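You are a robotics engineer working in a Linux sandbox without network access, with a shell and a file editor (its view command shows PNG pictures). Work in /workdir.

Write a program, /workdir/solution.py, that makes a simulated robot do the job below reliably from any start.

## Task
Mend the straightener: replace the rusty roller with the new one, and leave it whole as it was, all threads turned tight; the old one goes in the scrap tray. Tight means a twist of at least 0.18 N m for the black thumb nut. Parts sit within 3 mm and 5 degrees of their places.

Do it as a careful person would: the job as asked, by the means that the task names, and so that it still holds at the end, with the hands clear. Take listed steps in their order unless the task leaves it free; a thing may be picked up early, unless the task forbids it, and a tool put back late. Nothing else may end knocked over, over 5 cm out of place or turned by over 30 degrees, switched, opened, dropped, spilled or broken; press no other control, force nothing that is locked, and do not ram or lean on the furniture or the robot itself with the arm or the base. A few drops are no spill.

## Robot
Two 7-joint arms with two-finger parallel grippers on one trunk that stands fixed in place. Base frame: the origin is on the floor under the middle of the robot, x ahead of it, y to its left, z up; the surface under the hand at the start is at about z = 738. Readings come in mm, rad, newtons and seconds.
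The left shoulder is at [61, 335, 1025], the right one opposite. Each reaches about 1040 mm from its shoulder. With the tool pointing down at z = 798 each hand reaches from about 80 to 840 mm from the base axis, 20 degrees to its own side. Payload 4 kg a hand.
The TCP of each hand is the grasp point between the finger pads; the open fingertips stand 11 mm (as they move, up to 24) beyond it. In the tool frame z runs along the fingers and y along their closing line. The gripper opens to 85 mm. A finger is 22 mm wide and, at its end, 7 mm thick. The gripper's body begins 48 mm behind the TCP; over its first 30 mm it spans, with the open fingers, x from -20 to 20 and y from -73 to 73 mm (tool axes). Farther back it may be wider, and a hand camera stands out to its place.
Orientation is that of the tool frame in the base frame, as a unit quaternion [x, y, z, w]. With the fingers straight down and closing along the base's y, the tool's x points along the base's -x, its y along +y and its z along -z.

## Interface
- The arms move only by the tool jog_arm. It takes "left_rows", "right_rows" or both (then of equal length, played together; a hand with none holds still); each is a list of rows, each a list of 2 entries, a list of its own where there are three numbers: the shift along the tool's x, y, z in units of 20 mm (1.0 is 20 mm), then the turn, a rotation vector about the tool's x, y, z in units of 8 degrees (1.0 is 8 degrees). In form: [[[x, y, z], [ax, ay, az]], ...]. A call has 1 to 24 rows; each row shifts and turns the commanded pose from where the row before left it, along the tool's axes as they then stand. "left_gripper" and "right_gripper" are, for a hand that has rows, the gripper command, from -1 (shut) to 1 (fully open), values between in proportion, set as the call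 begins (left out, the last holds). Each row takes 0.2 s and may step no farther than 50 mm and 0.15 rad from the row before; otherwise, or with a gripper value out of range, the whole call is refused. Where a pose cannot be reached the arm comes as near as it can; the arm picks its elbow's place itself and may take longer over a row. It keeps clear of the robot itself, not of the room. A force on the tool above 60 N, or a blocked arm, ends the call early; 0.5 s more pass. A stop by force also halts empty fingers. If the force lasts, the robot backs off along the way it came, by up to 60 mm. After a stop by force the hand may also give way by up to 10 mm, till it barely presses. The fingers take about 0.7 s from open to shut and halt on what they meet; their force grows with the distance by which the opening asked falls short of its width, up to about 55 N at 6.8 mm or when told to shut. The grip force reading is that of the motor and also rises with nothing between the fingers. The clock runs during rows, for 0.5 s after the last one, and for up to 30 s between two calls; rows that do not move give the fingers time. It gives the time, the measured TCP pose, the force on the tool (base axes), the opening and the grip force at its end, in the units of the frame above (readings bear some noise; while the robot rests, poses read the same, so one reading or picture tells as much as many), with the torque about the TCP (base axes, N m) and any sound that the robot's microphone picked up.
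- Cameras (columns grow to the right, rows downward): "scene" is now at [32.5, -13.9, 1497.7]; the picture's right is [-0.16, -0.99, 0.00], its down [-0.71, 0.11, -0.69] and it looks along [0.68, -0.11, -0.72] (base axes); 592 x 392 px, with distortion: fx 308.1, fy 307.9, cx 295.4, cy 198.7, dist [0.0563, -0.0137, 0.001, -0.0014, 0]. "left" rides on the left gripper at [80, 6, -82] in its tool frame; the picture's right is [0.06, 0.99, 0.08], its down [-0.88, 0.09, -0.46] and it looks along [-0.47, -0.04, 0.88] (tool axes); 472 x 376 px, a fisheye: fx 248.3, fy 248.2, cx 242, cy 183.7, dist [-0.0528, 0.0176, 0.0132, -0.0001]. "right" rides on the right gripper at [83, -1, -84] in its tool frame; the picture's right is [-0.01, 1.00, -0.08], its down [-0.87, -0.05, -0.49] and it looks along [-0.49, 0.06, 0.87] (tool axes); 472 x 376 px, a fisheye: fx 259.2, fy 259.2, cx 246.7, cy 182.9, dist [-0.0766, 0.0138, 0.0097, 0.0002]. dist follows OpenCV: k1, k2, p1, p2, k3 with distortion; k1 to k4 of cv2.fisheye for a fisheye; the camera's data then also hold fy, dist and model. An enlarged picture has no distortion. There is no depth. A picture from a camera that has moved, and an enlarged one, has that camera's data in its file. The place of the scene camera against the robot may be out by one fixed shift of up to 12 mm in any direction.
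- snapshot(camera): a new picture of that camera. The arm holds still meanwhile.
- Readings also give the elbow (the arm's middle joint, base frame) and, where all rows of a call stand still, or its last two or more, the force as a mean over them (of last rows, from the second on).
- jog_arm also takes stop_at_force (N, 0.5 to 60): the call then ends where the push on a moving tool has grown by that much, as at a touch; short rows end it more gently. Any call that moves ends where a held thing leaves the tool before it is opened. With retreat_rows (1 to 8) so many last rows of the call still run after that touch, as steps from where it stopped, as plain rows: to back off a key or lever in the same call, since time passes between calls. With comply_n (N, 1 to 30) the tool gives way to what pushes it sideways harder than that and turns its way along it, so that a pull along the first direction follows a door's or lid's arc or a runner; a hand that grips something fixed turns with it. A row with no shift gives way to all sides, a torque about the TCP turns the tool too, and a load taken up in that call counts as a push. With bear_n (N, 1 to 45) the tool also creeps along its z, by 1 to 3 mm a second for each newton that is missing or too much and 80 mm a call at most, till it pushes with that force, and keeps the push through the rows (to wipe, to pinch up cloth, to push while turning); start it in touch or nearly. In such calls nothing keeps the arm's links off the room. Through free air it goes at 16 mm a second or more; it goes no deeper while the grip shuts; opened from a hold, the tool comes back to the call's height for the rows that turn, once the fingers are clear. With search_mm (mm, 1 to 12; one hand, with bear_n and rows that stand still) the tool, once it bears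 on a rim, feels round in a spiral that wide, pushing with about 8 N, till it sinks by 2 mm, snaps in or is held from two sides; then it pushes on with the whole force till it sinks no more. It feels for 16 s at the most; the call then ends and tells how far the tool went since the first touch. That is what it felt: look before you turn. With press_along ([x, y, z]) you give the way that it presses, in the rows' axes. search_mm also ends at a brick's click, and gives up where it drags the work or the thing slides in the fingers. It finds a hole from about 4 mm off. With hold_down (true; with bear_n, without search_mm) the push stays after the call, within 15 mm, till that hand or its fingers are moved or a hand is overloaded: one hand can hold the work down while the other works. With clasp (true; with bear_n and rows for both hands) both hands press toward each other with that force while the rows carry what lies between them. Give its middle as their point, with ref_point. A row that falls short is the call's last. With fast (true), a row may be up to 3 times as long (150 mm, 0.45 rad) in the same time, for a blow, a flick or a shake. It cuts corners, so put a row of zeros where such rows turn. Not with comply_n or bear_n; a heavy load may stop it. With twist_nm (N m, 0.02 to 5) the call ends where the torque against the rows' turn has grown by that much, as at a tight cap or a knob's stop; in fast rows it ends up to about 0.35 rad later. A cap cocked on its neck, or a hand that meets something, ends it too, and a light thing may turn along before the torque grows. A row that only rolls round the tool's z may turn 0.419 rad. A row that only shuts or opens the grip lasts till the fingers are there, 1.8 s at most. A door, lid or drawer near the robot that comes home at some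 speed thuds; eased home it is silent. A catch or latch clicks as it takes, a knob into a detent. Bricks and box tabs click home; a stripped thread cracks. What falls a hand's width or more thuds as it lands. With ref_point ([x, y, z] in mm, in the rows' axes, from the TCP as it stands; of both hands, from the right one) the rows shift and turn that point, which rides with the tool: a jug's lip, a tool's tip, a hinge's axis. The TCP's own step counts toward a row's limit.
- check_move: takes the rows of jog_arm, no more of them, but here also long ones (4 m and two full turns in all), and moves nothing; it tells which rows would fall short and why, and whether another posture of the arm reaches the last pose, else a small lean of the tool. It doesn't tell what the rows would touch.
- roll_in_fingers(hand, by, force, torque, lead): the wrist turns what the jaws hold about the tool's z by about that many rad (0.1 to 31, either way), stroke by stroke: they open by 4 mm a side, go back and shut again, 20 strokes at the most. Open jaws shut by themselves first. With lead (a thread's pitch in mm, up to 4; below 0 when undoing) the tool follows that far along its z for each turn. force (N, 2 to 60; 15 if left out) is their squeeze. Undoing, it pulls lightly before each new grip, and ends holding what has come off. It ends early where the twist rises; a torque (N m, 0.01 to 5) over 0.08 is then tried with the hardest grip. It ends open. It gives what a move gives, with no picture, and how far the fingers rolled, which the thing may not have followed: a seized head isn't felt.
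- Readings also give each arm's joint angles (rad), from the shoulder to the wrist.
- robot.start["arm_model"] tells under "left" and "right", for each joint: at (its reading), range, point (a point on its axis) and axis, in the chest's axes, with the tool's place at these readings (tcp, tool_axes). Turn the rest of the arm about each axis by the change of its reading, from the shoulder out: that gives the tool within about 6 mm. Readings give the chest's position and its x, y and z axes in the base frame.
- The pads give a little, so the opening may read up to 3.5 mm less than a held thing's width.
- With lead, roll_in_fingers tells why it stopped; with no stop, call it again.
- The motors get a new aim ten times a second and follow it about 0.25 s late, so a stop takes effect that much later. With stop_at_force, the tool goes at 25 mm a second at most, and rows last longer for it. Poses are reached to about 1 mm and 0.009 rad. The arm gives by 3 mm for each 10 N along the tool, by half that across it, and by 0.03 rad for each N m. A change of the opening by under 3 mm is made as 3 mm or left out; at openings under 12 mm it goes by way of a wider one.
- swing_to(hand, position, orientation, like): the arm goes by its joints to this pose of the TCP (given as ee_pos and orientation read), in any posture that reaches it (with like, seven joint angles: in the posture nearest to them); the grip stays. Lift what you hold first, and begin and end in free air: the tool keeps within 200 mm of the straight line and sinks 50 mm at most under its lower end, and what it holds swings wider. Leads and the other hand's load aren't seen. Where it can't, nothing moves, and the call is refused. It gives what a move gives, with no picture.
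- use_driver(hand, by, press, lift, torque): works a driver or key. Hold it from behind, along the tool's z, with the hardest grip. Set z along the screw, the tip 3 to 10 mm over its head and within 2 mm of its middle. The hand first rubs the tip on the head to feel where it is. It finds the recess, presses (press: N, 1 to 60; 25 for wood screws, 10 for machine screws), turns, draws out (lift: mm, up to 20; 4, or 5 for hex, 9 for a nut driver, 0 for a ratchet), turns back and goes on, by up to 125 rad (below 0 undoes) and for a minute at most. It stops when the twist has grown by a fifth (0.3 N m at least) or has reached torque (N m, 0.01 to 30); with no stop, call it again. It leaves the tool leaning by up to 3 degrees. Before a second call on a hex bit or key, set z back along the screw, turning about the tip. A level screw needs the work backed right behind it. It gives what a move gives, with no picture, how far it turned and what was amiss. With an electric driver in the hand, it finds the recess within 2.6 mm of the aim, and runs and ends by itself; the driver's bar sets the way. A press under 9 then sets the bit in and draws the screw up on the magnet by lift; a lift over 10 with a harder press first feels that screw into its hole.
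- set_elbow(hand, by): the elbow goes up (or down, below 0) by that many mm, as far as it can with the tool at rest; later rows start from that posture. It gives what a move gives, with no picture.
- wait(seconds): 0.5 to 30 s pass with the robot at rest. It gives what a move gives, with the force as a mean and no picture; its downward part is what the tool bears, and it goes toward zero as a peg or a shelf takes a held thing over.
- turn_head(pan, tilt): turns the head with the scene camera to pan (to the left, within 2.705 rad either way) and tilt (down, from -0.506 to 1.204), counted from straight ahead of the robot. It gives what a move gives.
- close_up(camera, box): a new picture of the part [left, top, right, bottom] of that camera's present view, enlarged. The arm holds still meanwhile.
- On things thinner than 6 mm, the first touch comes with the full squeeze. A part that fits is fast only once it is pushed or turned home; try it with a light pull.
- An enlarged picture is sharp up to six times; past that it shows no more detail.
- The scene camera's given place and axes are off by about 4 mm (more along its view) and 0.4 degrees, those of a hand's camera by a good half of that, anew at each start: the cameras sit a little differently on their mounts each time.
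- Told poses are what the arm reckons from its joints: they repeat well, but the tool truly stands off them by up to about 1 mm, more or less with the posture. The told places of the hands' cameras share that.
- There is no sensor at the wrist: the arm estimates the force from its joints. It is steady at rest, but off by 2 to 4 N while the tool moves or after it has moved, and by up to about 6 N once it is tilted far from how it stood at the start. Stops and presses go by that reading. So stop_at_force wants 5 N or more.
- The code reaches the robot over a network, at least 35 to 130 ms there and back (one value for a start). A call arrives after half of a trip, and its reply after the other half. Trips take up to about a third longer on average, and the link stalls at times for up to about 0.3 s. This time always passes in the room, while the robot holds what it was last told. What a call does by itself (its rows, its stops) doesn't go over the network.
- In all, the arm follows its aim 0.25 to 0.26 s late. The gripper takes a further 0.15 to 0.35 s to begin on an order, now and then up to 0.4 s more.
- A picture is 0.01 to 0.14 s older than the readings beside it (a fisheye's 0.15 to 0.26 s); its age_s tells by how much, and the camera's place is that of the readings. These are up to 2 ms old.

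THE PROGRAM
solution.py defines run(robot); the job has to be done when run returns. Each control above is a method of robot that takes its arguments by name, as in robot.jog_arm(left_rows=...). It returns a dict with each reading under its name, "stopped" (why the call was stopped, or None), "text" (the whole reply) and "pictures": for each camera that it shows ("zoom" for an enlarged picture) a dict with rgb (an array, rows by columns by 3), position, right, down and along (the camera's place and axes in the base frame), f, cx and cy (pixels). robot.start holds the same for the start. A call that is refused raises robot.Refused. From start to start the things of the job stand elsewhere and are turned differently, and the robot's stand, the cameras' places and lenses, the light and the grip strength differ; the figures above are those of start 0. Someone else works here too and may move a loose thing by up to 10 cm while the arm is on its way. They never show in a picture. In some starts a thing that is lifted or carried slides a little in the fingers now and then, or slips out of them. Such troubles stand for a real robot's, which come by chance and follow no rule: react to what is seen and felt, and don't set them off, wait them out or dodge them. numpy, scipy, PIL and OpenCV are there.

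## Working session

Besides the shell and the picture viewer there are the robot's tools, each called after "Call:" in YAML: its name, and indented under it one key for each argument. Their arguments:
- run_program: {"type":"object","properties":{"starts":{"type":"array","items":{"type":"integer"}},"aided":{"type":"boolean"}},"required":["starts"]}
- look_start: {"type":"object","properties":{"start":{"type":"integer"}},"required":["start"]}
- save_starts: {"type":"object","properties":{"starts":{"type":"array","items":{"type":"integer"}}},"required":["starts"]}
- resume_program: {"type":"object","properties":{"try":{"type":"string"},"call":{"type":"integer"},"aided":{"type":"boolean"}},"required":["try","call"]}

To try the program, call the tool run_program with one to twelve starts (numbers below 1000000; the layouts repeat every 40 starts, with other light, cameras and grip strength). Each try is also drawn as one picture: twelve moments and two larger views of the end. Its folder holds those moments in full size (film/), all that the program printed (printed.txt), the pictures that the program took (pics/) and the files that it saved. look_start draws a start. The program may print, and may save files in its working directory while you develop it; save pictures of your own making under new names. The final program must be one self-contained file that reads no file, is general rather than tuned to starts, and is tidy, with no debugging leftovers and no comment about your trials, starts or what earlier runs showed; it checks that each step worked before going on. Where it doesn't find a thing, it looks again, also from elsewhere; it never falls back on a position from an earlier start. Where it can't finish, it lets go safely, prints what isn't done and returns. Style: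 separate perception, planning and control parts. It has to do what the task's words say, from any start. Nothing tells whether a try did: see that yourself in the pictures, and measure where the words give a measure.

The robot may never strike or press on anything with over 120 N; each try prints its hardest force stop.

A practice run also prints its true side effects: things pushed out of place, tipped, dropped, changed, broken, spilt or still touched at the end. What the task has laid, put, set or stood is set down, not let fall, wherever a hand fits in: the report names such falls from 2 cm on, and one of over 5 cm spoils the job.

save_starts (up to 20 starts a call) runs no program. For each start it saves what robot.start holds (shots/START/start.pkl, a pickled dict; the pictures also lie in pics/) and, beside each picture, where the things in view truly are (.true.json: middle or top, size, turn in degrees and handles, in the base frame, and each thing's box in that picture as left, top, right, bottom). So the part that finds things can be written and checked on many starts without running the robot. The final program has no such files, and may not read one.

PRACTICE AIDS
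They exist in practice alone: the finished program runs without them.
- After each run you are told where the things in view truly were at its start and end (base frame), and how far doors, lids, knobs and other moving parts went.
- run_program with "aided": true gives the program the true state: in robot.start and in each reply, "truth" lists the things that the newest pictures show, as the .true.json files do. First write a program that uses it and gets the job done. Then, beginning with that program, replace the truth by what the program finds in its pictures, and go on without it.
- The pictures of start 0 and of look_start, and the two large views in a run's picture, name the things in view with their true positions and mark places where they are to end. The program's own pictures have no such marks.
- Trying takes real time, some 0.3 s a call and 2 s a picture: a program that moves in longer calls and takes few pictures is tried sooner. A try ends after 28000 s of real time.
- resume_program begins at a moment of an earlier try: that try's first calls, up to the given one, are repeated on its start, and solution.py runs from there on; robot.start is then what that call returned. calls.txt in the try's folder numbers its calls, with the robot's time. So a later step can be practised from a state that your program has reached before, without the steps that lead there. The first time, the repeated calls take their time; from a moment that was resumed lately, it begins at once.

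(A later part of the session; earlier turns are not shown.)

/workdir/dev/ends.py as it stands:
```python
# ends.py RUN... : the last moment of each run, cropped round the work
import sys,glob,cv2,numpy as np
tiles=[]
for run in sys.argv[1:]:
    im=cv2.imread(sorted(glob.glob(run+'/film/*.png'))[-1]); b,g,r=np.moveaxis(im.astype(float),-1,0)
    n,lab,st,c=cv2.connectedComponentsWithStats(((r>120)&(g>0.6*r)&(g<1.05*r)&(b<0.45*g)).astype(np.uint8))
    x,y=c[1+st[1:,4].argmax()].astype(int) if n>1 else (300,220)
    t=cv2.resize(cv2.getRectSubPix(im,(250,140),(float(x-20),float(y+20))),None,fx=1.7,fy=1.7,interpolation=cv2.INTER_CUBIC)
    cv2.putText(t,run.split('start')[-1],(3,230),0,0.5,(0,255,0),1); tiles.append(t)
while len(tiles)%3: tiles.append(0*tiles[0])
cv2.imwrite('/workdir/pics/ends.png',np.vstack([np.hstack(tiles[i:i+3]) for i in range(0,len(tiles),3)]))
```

View /workdir/pics/ends.png

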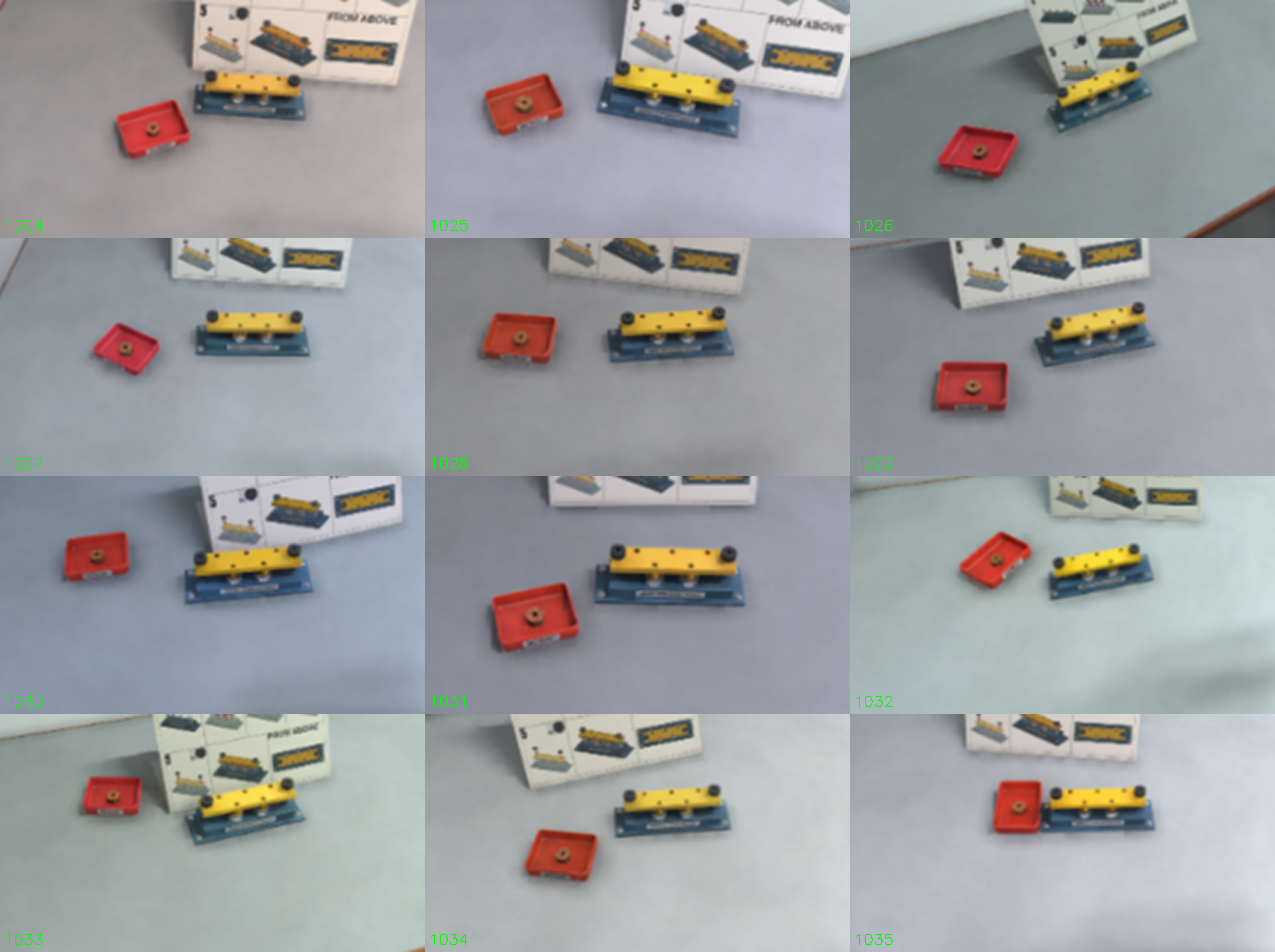

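Call:
run_program:
  starts: [1036,1037,1038,1039,2000,2002,2004,2008,2011,2012,2017,2019]

```text
start 1036: the program ran to its end; ended at 1115 s after 558 calls; force stops 0; side effects: none; picture: runs/036_start1036/film.png
truly, at the start (base frame, mm): roller middle [667.0, -227.0, 752.0], turned -170.0 degrees; roller middle [671.0, -21.0, 785.0], turned -81.0 degrees; roller middle [680.0, -77.0, 785.0], turned -81.0 degrees; yellow top plate middle [690.0, -47.0, 811.0], turned -81.0 degrees; black thumb nut middle [676.0, 40.0, 827.0], turned -156.0 degrees; black thumb nut middle [705.0, -134.0, 825.0], turned -81.0 degrees; scrap top [678.0, 192.0, 749.0], turned -129.0 degrees; scrap tray middle [678.0, 192.0, 759.0], turned -129.0 degrees
truly, at the end (base frame, mm): roller middle [696.0, 12.0, 785.0], turned -96.0 degrees; roller middle [714.0, -101.0, 785.0], turned -81.0 degrees; roller middle [671.0, -21.0, 785.0], turned -81.0 degrees; roller middle [680.0, -77.0, 785.0], turned -81.0 degrees; yellow top plate middle [691.0, -47.0, 810.0], turned -81.0 degrees; black thumb nut middle [676.0, 40.0, 825.0], turned -44.0 degrees; black thumb nut middle [705.0, -134.0, 825.0], turned 51.0 degrees; rusty roller middle [678.0, 192.0, 756.0], turned -89.0 degrees; scrap top [678.0, 192.0, 749.0], turned -129.0 degrees
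While trying to put the rusty roller in the scrap tray: the rusty roller is not in the fingers
The first thumb nut is down and tight with 0.46 N m.
The second thumb nut is down and tight with 0.38 N m.
The straightener is mended.

start 1037: the program ran to its end; ended at 1116 s after 623 calls; force stops 0; side effects: none; picture: runs/036_start1037/film.png
truly, at the start (base frame, mm): roller middle [680.0, -24.0, 755.0], turned -74.0 degrees; roller middle [599.0, -150.0, 788.0], turned -93.0 degrees; yellow top plate middle [615.0, -123.0, 813.0], turned -93.0 degrees; black thumb nut middle [620.0, -35.0, 829.0], turned 132.0 degrees; black thumb nut middle [610.0, -211.0, 830.0], turned -165.0 degrees; rusty roller middle [602.0, -93.0, 788.0], turned -93.0 degrees; scrap top [585.0, 91.0, 751.0], turned -61.0 degrees; scrap tray middle [585.0, 91.0, 762.0], turned -61.0 degrees
truly, at the end (base frame, mm): roller middle [626.0, -181.0, 788.0], turned -93.0 degrees; roller middle [602.0, -93.0, 788.0], turned -72.0 degrees; brass spacer middle [602.0, -93.0, 801.0], turned -19.0 degrees; roller middle [599.0, -150.0, 788.0], turned -93.0 degrees; brass spacer middle [599.0, -150.0, 801.0], turned -93.0 degrees; yellow top plate middle [616.0, -122.0, 813.0], turned -94.0 degrees; black thumb nut middle [620.0, -35.0, 828.0], turned 16.0 degrees; black thumb nut middle [610.0, -211.0, 828.0], turned 64.0 degrees; rusty roller middle [586.0, 92.0, 759.0], turned -57.0 degrees; scrap top [585.0, 91.0, 751.0], turned -61.0 degrees
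While trying to put the spacer on: stopped in row 5 (right hand): the held thing left the tool; the commanded pose is now the measured one
While trying to put the top plate on: the fingers met something on the way down
The first thumb nut is down and tight with 0.40 N m.
The second thumb nut is down and tight with 0.37 N m.
The straightener is mended.

start 1038: the program ran to its end; ended at 1011 s after 509 calls; force stops 0; side effects: none; picture: runs/036_start1038/film.png
truly, at the start (base frame, mm): roller middle [555.0, -208.0, 744.0], turned -155.0 degrees; roller middle [596.0, -47.0, 778.0], turned -88.0 degrees; yellow top plate middle [610.0, -17.0, 804.0], turned -88.0 degrees; black thumb nut middle [607.0, 73.0, 819.0], turned -88.0 degrees; black thumb nut middle [613.0, -107.0, 820.0], turned 56.0 degrees; rusty roller middle [594.0, 11.0, 778.0], turned -88.0 degrees; scrap top [543.0, 212.0, 740.0], turned -71.0 degrees; scrap tray middle [543.0, 212.0, 751.0], turned -71.0 degrees; leaflet middle [848.0, -113.0, 877.0], turned -98.0 degrees
truly, at the end (base frame, mm): roller middle [627.0, -75.0, 778.0], turned -88.0 degrees; roller middle [593.0, 11.0, 778.0], turned -166.0 degrees; brass spacer middle [593.0, 11.0, 791.0], turned -90.0 degrees; roller middle [596.0, -47.0, 778.0], turned -88.0 degrees; brass spacer middle [596.0, -47.0, 791.0], turned -88.0 degrees; yellow top plate middle [611.0, -17.0, 804.0], turned -88.0 degrees; black thumb nut middle [607.0, 73.0, 819.0], turned 99.0 degrees; black thumb nut middle [613.0, -107.0, 819.0], turned -94.0 degrees; rusty roller middle [545.0, 212.0, 748.0], turned -43.0 degrees; scrap top [543.0, 212.0, 740.0], turned -71.0 degrees; scrap tray middle [543.0, 212.0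, 751.0], turned -71.0 degrees
While trying to screw the first thumb nut tight: the first thumb nut is not in the fingers
The first thumb nut is down and tight with 0.39 N m.
The second thumb nut is down and tight with 0.41 N m.
The straightener is mended.

start 1039: the program ran to its end; ended at 1026 s after 542 calls; force stops 0; side effects: none; picture: runs/036_start1039/film.png
truly, at the start (base frame, mm): roller middle [670.0, -145.0, 787.0], turned -95.0 degrees; roller middle [590.0, -373.0, 754.0], turned -98.0 degrees; yellow top plate middle [682.0, -175.0, 813.0], turned -95.0 degrees; black thumb nut middle [691.0, -86.0, 829.0], turned -142.0 degrees; black thumb nut middle [674.0, -264.0, 828.0], turned 35.0 degrees; rusty roller middle [665.0, -203.0, 787.0], turned -95.0 degrees; scrap top [660.0, 94.0, 750.0], turned -128.0 degrees; scrap tray middle [660.0, 94.0, 760.0], turned -128.0 degrees
truly, at the end (base frame, mm): roller middle [692.0, -235.0, 787.0], turned -95.0 degrees; roller middle [670.0, -145.0, 787.0], turned -95.0 degrees; roller middle [665.0, -203.0, 787.0], turned -124.0 degrees; yellow top plate middle [683.0, -175.0, 813.0], turned -95.0 degrees; black thumb nut middle [691.0, -86.0, 828.0], turned -13.0 degrees; black thumb nut middle [674.0, -264.0, 828.0], turned 2.0 degrees; rusty roller middle [660.0, 96.0, 758.0], turned -162.0 degrees; scrap top [660.0, 94.0, 750.0], turned -128.0 degrees
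While trying to put the new roller on: stopped in row 3 (right hand): the held thing left the tool; the commanded pose is now the measured one
The first thumb nut is down and tight with 0.41 N m.
The second thumb nut is down and tight with 0.39 N m.
The straightener is mended.

start 2000: the program ran to its end; ended at 910 s after 469 calls; force stops 0; side effects: none; picture: runs/036_start2000/film.png
truly, at the start (base frame, mm): roller middle [671.0, -329.0, 745.0], turned -80.0 degrees; roller middle [684.0, -141.0, 775.0], turned -102.0 degrees; roller middle [672.0, -192.0, 775.0], turned -102.0 degrees; yellow top plate middle [691.0, -169.0, 798.0], turned -102.0 degrees; black thumb nut middle [709.0, -90.0, 813.0], turned -167.0 degrees; black thumb nut middle [674.0, -249.0, 813.0], turned 63.0 degrees; scrap top [807.0, -26.0, 742.0], turned -90.0 degrees
truly, at the end (base frame, mm): roller middle [716.0, -121.0, 775.0], turned -9.0 degrees; roller middle [693.0, -224.0, 775.0], turned -102.0 degrees; roller middle [684.0, -141.0, 775.0], turned -102.0 degrees; roller middle [672.0, -192.0, 775.0], turned -102.0 degrees; yellow top plate middle [691.0, -170.0, 798.0], turned -102.0 degrees; black thumb nut middle [709.0, -90.0, 812.0], turned -101.0 degrees; black thumb nut middle [674.0, -249.0, 812.0], turned -125.0 degrees; rusty roller middle [807.0, -26.0, 749.0], turned -107.0 degrees; scrap top [807.0, -26.0, 742.0], turned -90.0 degrees
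The first thumb nut is down and tight with 0.41 N m.
While trying to screw the second thumb nut tight: the second thumb nut slid in the fingers
The second thumb nut is down and tight with 0.38 N m.
The straightener is mended.

start 2002: the program ran to its end; ended at 914 s after 474 calls; force stops 0; side effects: none; picture: runs/036_start2002/film.png
truly, at the start (base frame, mm): roller middle [815.0, -249.0, 739.0], turned -138.0 degrees; roller middle [669.0, -99.0, 769.0], turned -81.0 degrees; roller middle [676.0, -151.0, 769.0], turned -81.0 degrees; yellow top plate middle [686.0, -123.0, 793.0], turned -81.0 degrees; black thumb nut middle [674.0, -43.0, 806.0], turned -81.0 degrees; black thumb nut middle [698.0, -204.0, 807.0], turned 122.0 degrees; scrap top [796.0, 185.0, 736.0], turned -86.0 degrees
truly, at the end (base frame, mm): roller middle [700.0, -121.0, 769.0], turned -136.0 degrees; roller middle [669.0, -99.0, 769.0], turned -81.0 degrees; brass spacer middle [669.0, -99.0, 781.0], turned -81.0 degrees; roller middle [676.0, -151.0, 769.0], turned -81.0 degrees; yellow top plate middle [686.0, -123.0, 793.0], turned -82.0 degrees; black thumb nut middle [674.0, -43.0, 806.0], turned 79.0 degrees; black thumb nut middle [698.0, -204.0, 806.0], turned 36.0 degrees; rusty roller middle [796.0, 189.0, 743.0], turned -16.0 degrees; scrap top [796.0, 185.0, 736.0], turned -86.0 degrees
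The first thumb nut is down and tight with 0.38 N m.
The second thumb nut is down and tight with 0.38 N m.
The straightener is mended.

start 2004: the program ran to its end; ended at 1049 s after 531 calls; force stops 0; side effects: none; picture: runs/036_start2004/film.png
truly, at the start (base frame, mm): roller middle [627.0, -54.0, 741.0], turned 51.0 degrees; roller middle [706.0, -66.0, 771.0], turned -99.0 degrees; roller middle [697.0, -118.0, 771.0], turned -99.0 degrees; yellow top plate middle [715.0, -95.0, 794.0], turned -99.0 degrees; black thumb nut middle [728.0, -15.0, 808.0], turned -99.0 degrees; black thumb nut middle [701.0, -175.0, 809.0], turned 118.0 degrees; scrap top [727.0, 162.0, 738.0], turned -90.0 degrees; scrap tray middle [727.0, 162.0, 749.0], turned -90.0 degrees
truly, at the end (base frame, mm): roller middle [737.0, -44.0, 771.0], turned 98.0 degrees; roller middle [720.0, -149.0, 771.0], turned -99.0 degrees; brass spacer middle [720.0, -149.0, 783.0], turned -99.0 degrees; roller middle [706.0, -66.0, 771.0], turned -99.0 degrees; brass spacer middle [706.0, -66.0, 783.0], turned -99.0 degrees; roller middle [697.0, -118.0, 771.0], turned -99.0 degrees; brass spacer middle [697.0, -118.0, 783.0], turned -99.0 degrees; yellow top plate middle [714.0, -94.0, 794.0], turned -99.0 degrees; black thumb nut middle [728.0, -15.0, 808.0], turned -129.0 degrees; black thumb nut middle [701.0, -175.0, 808.0], turned -69.0 degrees; rusty roller middle [727.0, 165.0, 745.0], turned -111.0 degrees; scrap top [727.0, 162.0, 738.0], turned -90.0 degrees
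The first thumb nut is down and tight with 0.40 N m.
The second thumb nut is down and tight with 0.38 N m.
The straightener is mended.

start 2008: the program ran to its end; ended at 959 s after 494 calls; force stops 0; side effects: none; picture: runs/036_start2008/film.png
truly, at the start (base frame, mm): roller middle [765.0, -178.0, 754.0], turned 103.0 degrees; roller middle [652.0, -184.0, 784.0], turned -105.0 degrees; roller middle [638.0, -235.0, 784.0], turned -105.0 degrees; yellow top plate middle [658.0, -213.0, 807.0], turned -105.0 degrees; black thumb nut middle [679.0, -134.0, 822.0], turned 128.0 degrees; black thumb nut middle [638.0, -291.0, 821.0], turned -105.0 degrees; scrap top [803.0, 0.0, 751.0], turned -131.0 degrees; scrap tray middle [803.0, 0.0, 762.0], turned -131.0 degrees
truly, at the end (base frame, mm): roller middle [685.0, -165.0, 784.0], turned 156.0 degrees; roller middle [658.0, -267.0, 784.0], turned -105.0 degrees; roller middle [652.0, -184.0, 784.0], turned -105.0 degrees; brass spacer middle [652.0, -184.0, 796.0], turned -105.0 degrees; roller middle [638.0, -235.0, 784.0], turned -105.0 degrees; brass spacer middle [638.0, -235.0, 796.0], turned -105.0 degrees; yellow top plate middle [659.0, -213.0, 807.0], turned -105.0 degrees; black thumb nut middle [679.0, -134.0, 821.0], turned -99.0 degrees; black thumb nut middle [638.0, -291.0, 821.0], turned -50.0 degrees; rusty roller middle [804.0, -1.0, 758.0], turned -99.0 degrees; scrap top [803.0, 0.0, 751.0], turned -131.0 degrees
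The first thumb nut is down and tight with 0.39 N m.
The second thumb nut is down and tight with 0.40 N m.
The straightener is mended.

start 2011: the program ran to its end; ended at 811 s after 422 calls; force stops 0; side effects: none; picture: runs/036_start2011/film.png
truly, at the start (base frame, mm): roller middle [541.0, -62.0, 745.0], turned -101.0 degrees; roller middle [593.0, 24.0, 780.0], turned -87.0 degrees; roller middle [596.0, -37.0, 780.0], turned -87.0 degrees; yellow top plate middle [610.0, -6.0, 806.0], turned -87.0 degrees; black thumb nut middle [605.0, 87.0, 823.0], turned -13.0 degrees; black thumb nut middle [616.0, -98.0, 822.0], turned 87.0 degrees; scrap top [546.0, 234.0, 741.0], turned -32.0 degrees; scrap tray middle [546.0, 234.0, 752.0], turned -32.0 degrees
truly, at the end (base frame, mm): roller middle [626.0, -5.0, 780.0], turned -126.0 degrees; roller middle [629.0, -65.0, 780.0], turned -87.0 degrees; roller middle [593.0, 24.0, 780.0], turned -87.0 degrees; brass spacer middle [593.0, 24.0, 793.0], turned -87.0 degrees; roller middle [596.0, -37.0, 780.0], turned -87.0 degrees; brass spacer middle [596.0, -37.0, 793.0], turned -87.0 degrees; yellow top plate middle [611.0, -5.0, 806.0], turned -87.0 degrees; black thumb nut middle [605.0, 87.0, 821.0], turned 28.0 degrees; black thumb nut middle [616.0, -98.0, 821.0], turned -15.0 degrees; rusty roller middle [546.0, 234.0, 749.0], turned -47.0 degrees; scrap top [546.0, 234.0, 741.0], turned -32.0 degrees; scrap tray middle [546.0, 234.0, 752.0], turned -32.0 degrees
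While trying to take its spacer off: stopped in row 6 (right hand): the held thing left the tool; the commanded pose is now the measured one
The first thumb nut is down and tight with 0.42 N m.
The second thumb nut is down and tight with 0.44 N m.
The straightener is mended.

start 2012: the program ran to its end; ended at 941 s after 485 calls; force stops 0; side effects: none; picture: runs/036_start2012/film.png
truly, at the start (base frame, mm): roller middle [688.0, -130.0, 777.0], turned -76.0 degrees; roller middle [580.0, -188.0, 745.0], turned -168.0 degrees; yellow top plate middle [708.0, -153.0, 801.0], turned -76.0 degrees; black thumb nut middle [688.0, -71.0, 815.0], turned -76.0 degrees; black thumb nut middle [728.0, -234.0, 816.0], turned 145.0 degrees; rusty roller middle [701.0, -183.0, 777.0], turned -76.0 degrees; scrap top [629.0, 59.0, 742.0], turned -52.0 degrees; scrap tray middle [629.0, 59.0, 752.0], turned -52.0 degrees
truly, at the end (base frame, mm): roller middle [688.0, -130.0, 777.0], turned -76.0 degrees; roller middle [700.0, -182.0, 777.0], turned 178.0 degrees; yellow top plate middle [708.0, -152.0, 800.0], turned -76.0 degrees; black thumb nut middle [688.0, -71.0, 815.0], turned -102.0 degrees; black thumb nut middle [728.0, -234.0, 815.0], turned 23.0 degrees; rusty roller middle [630.0, 59.0, 749.0], turned -55.0 degrees; scrap top [629.0, 59.0, 742.0], turned -52.0 degrees
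While trying to put the new roller on: the new roller is not in the fingers
The first thumb nut is down and tight with 0.42 N m.
The second thumb nut is down and tight with 0.39 N m.
The straightener is mended.

start 2017: the program ran to its end; ended at 1231 s after 598 calls; force stops 0; side effects: none; picture: runs/036_start2017/film.png
truly, at the start (base frame, mm): roller middle [637.0, -56.0, 750.0], turned -85.0 degrees; roller middle [690.0, -45.0, 779.0], turned -77.0 degrees; roller middle [702.0, -96.0, 779.0], turned -77.0 degrees; yellow top plate middle [710.0, -67.0, 802.0], turned -77.0 degrees; black thumb nut middle [691.0, 11.0, 816.0], turned -176.0 degrees; black thumb nut middle [728.0, -145.0, 817.0], turned -45.0 degrees; scrap top [592.0, 158.0, 746.0], turned -81.0 degrees; scrap tray middle [592.0, 158.0, 757.0], turned -81.0 degrees
truly, at the end (base frame, mm): roller middle [723.0, -64.0, 779.0], turned -95.0 degrees; roller middle [735.0, -115.0, 779.0], turned -77.0 degrees; roller middle [690.0, -45.0, 779.0], turned -77.0 degrees; roller middle [702.0, -96.0, 779.0], turned -77.0 degrees; yellow top plate middle [710.0, -67.0, 802.0], turned -77.0 degrees; black thumb nut middle [691.0, 11.0, 816.0], turned -27.0 degrees; black thumb nut middle [728.0, -145.0, 816.0], turned 97.0 degrees; rusty roller middle [593.0, 159.0, 753.0], turned -46.0 degrees; scrap top [592.0, 158.0, 746.0], turned -81.0 degrees
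The first thumb nut is down and tight with 0.42 N m.
The second thumb nut is down and tight with 0.41 N m.
The straightener is mended.

start 2019: the program ran to its end; ended at 965 s after 449 calls; force stops 0; side effects: none; picture: runs/036_start2019/film.png
truly, at the start (base frame, mm): roller middle [541.0, -426.0, 749.0], turned 114.0 degrees; roller middle [692.0, -201.0, 783.0], turned -98.0 degrees; yellow top plate middle [712.0, -174.0, 809.0], turned -98.0 degrees; black thumb nut middle [724.0, -83.0, 827.0], turned -63.0 degrees; black thumb nut middle [699.0, -264.0, 826.0], turned -6.0 degrees; rusty roller middle [700.0, -142.0, 783.0], turned -98.0 degrees; scrap top [639.0, 95.0, 745.0], turned -119.0 degrees; scrap tray middle [639.0, 95.0, 755.0], turned -119.0 degrees
truly, at the end (base frame, mm): roller middle [719.0, -235.0, 783.0], turned -98.0 degrees; roller middle [700.0, -142.0, 783.0], turned 117.0 degrees; roller middle [692.0, -201.0, 783.0], turned -98.0 degrees; yellow top plate middle [712.0, -174.0, 809.0], turned -98.0 degrees; black thumb nut middle [724.0, -83.0, 825.0], turned -24.0 degrees; black thumb nut middle [699.0, -264.0, 825.0], turned -9.0 degrees; rusty roller middle [639.0, 95.0, 753.0], turned -63.0 degrees; scrap top [639.0, 95.0, 745.0], turned -119.0 degrees
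The first thumb nut is down and tight with 0.40 N m.
The second thumb nut is down and tight with 0.38 N m.
The straightener is mended.
```

```bash
cd /workdir; python dev/ends.py runs/036_*; cmp solution.py dev/solution_run035.py && echo same; cat runs/03[56]_*/printed.txt | grep While | sed -E 's/.*: //; s/the (first thumb nut|second thumb nut|rusty roller|new roller) //' | sort | uniq -c; grep -l "left the tool" runs/03[56]_*/printed.txt | wc -l; cat runs/03[56]_*/printed.txt | grep -oE "[0-9.]+ N m" | sort | sed -n '1p;$p'; grep -n "#" solution.py | grep -v "===="
```

```text
same
      4 is not in the fingers
      2 slid in the fingers
      1 the fingers met something on the way down
      8 the held thing left the tool; the commanded pose is now the measured one
7
0.37 N m
0.48 N m
65:# The straightener's proportions. Its true size is measured, as one scale.
66:# Its own axes: x along the plate, y toward the row of three rollers, z up.
141:# Perception
620:# Planning
621:# A hand's place is that of its pinch: the point on the tool's axis, a little
622:# short of the fingertips, at which it holds the low parts of this job.
1004:# Control: arms and cameras
1150:# Control: what a hand can do
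1475:# Control: the job
1546:    # ---- finding things ----
1662:    # ---- moving things ----
```

View /workdir/pics/ends.png

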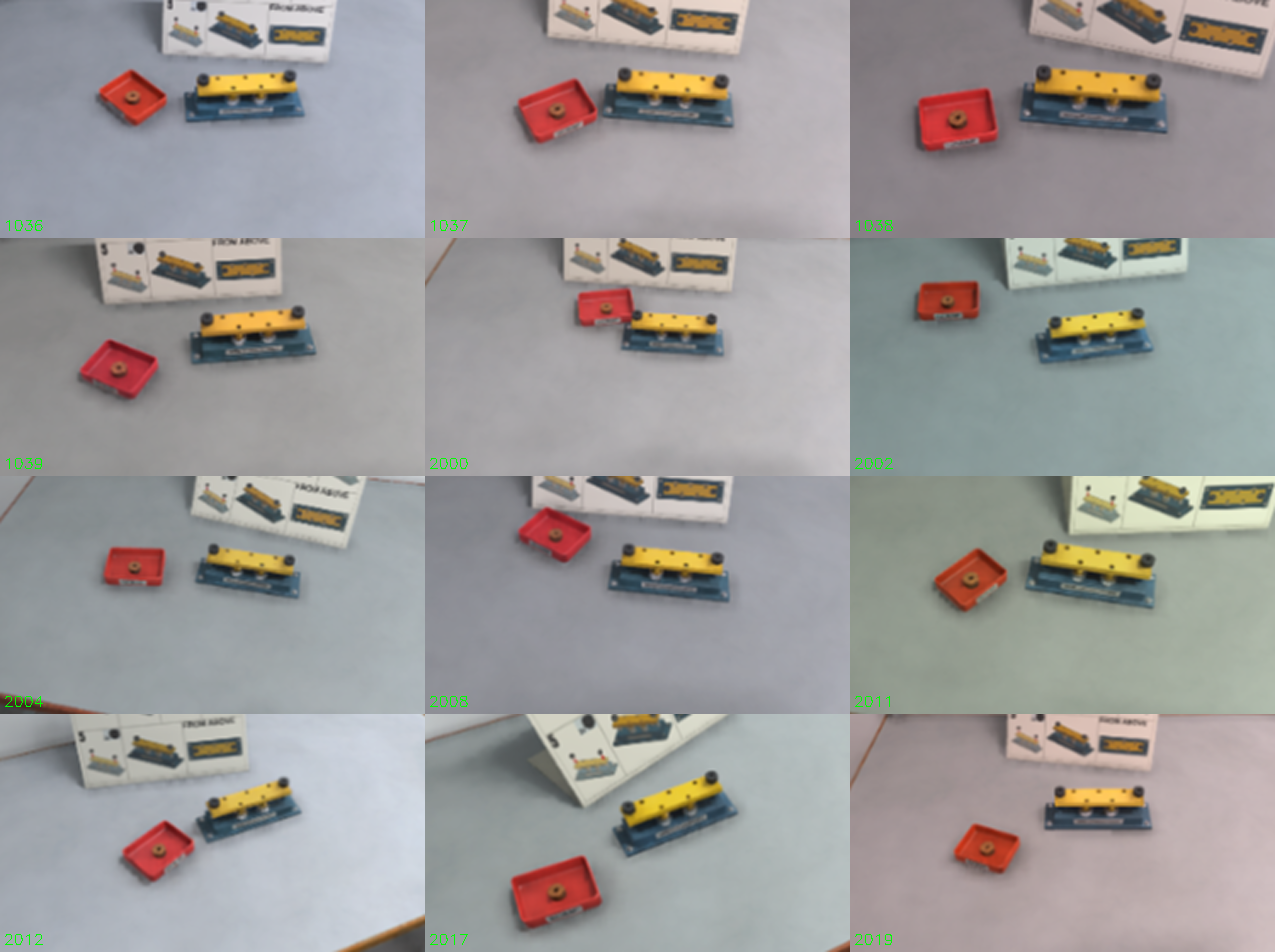

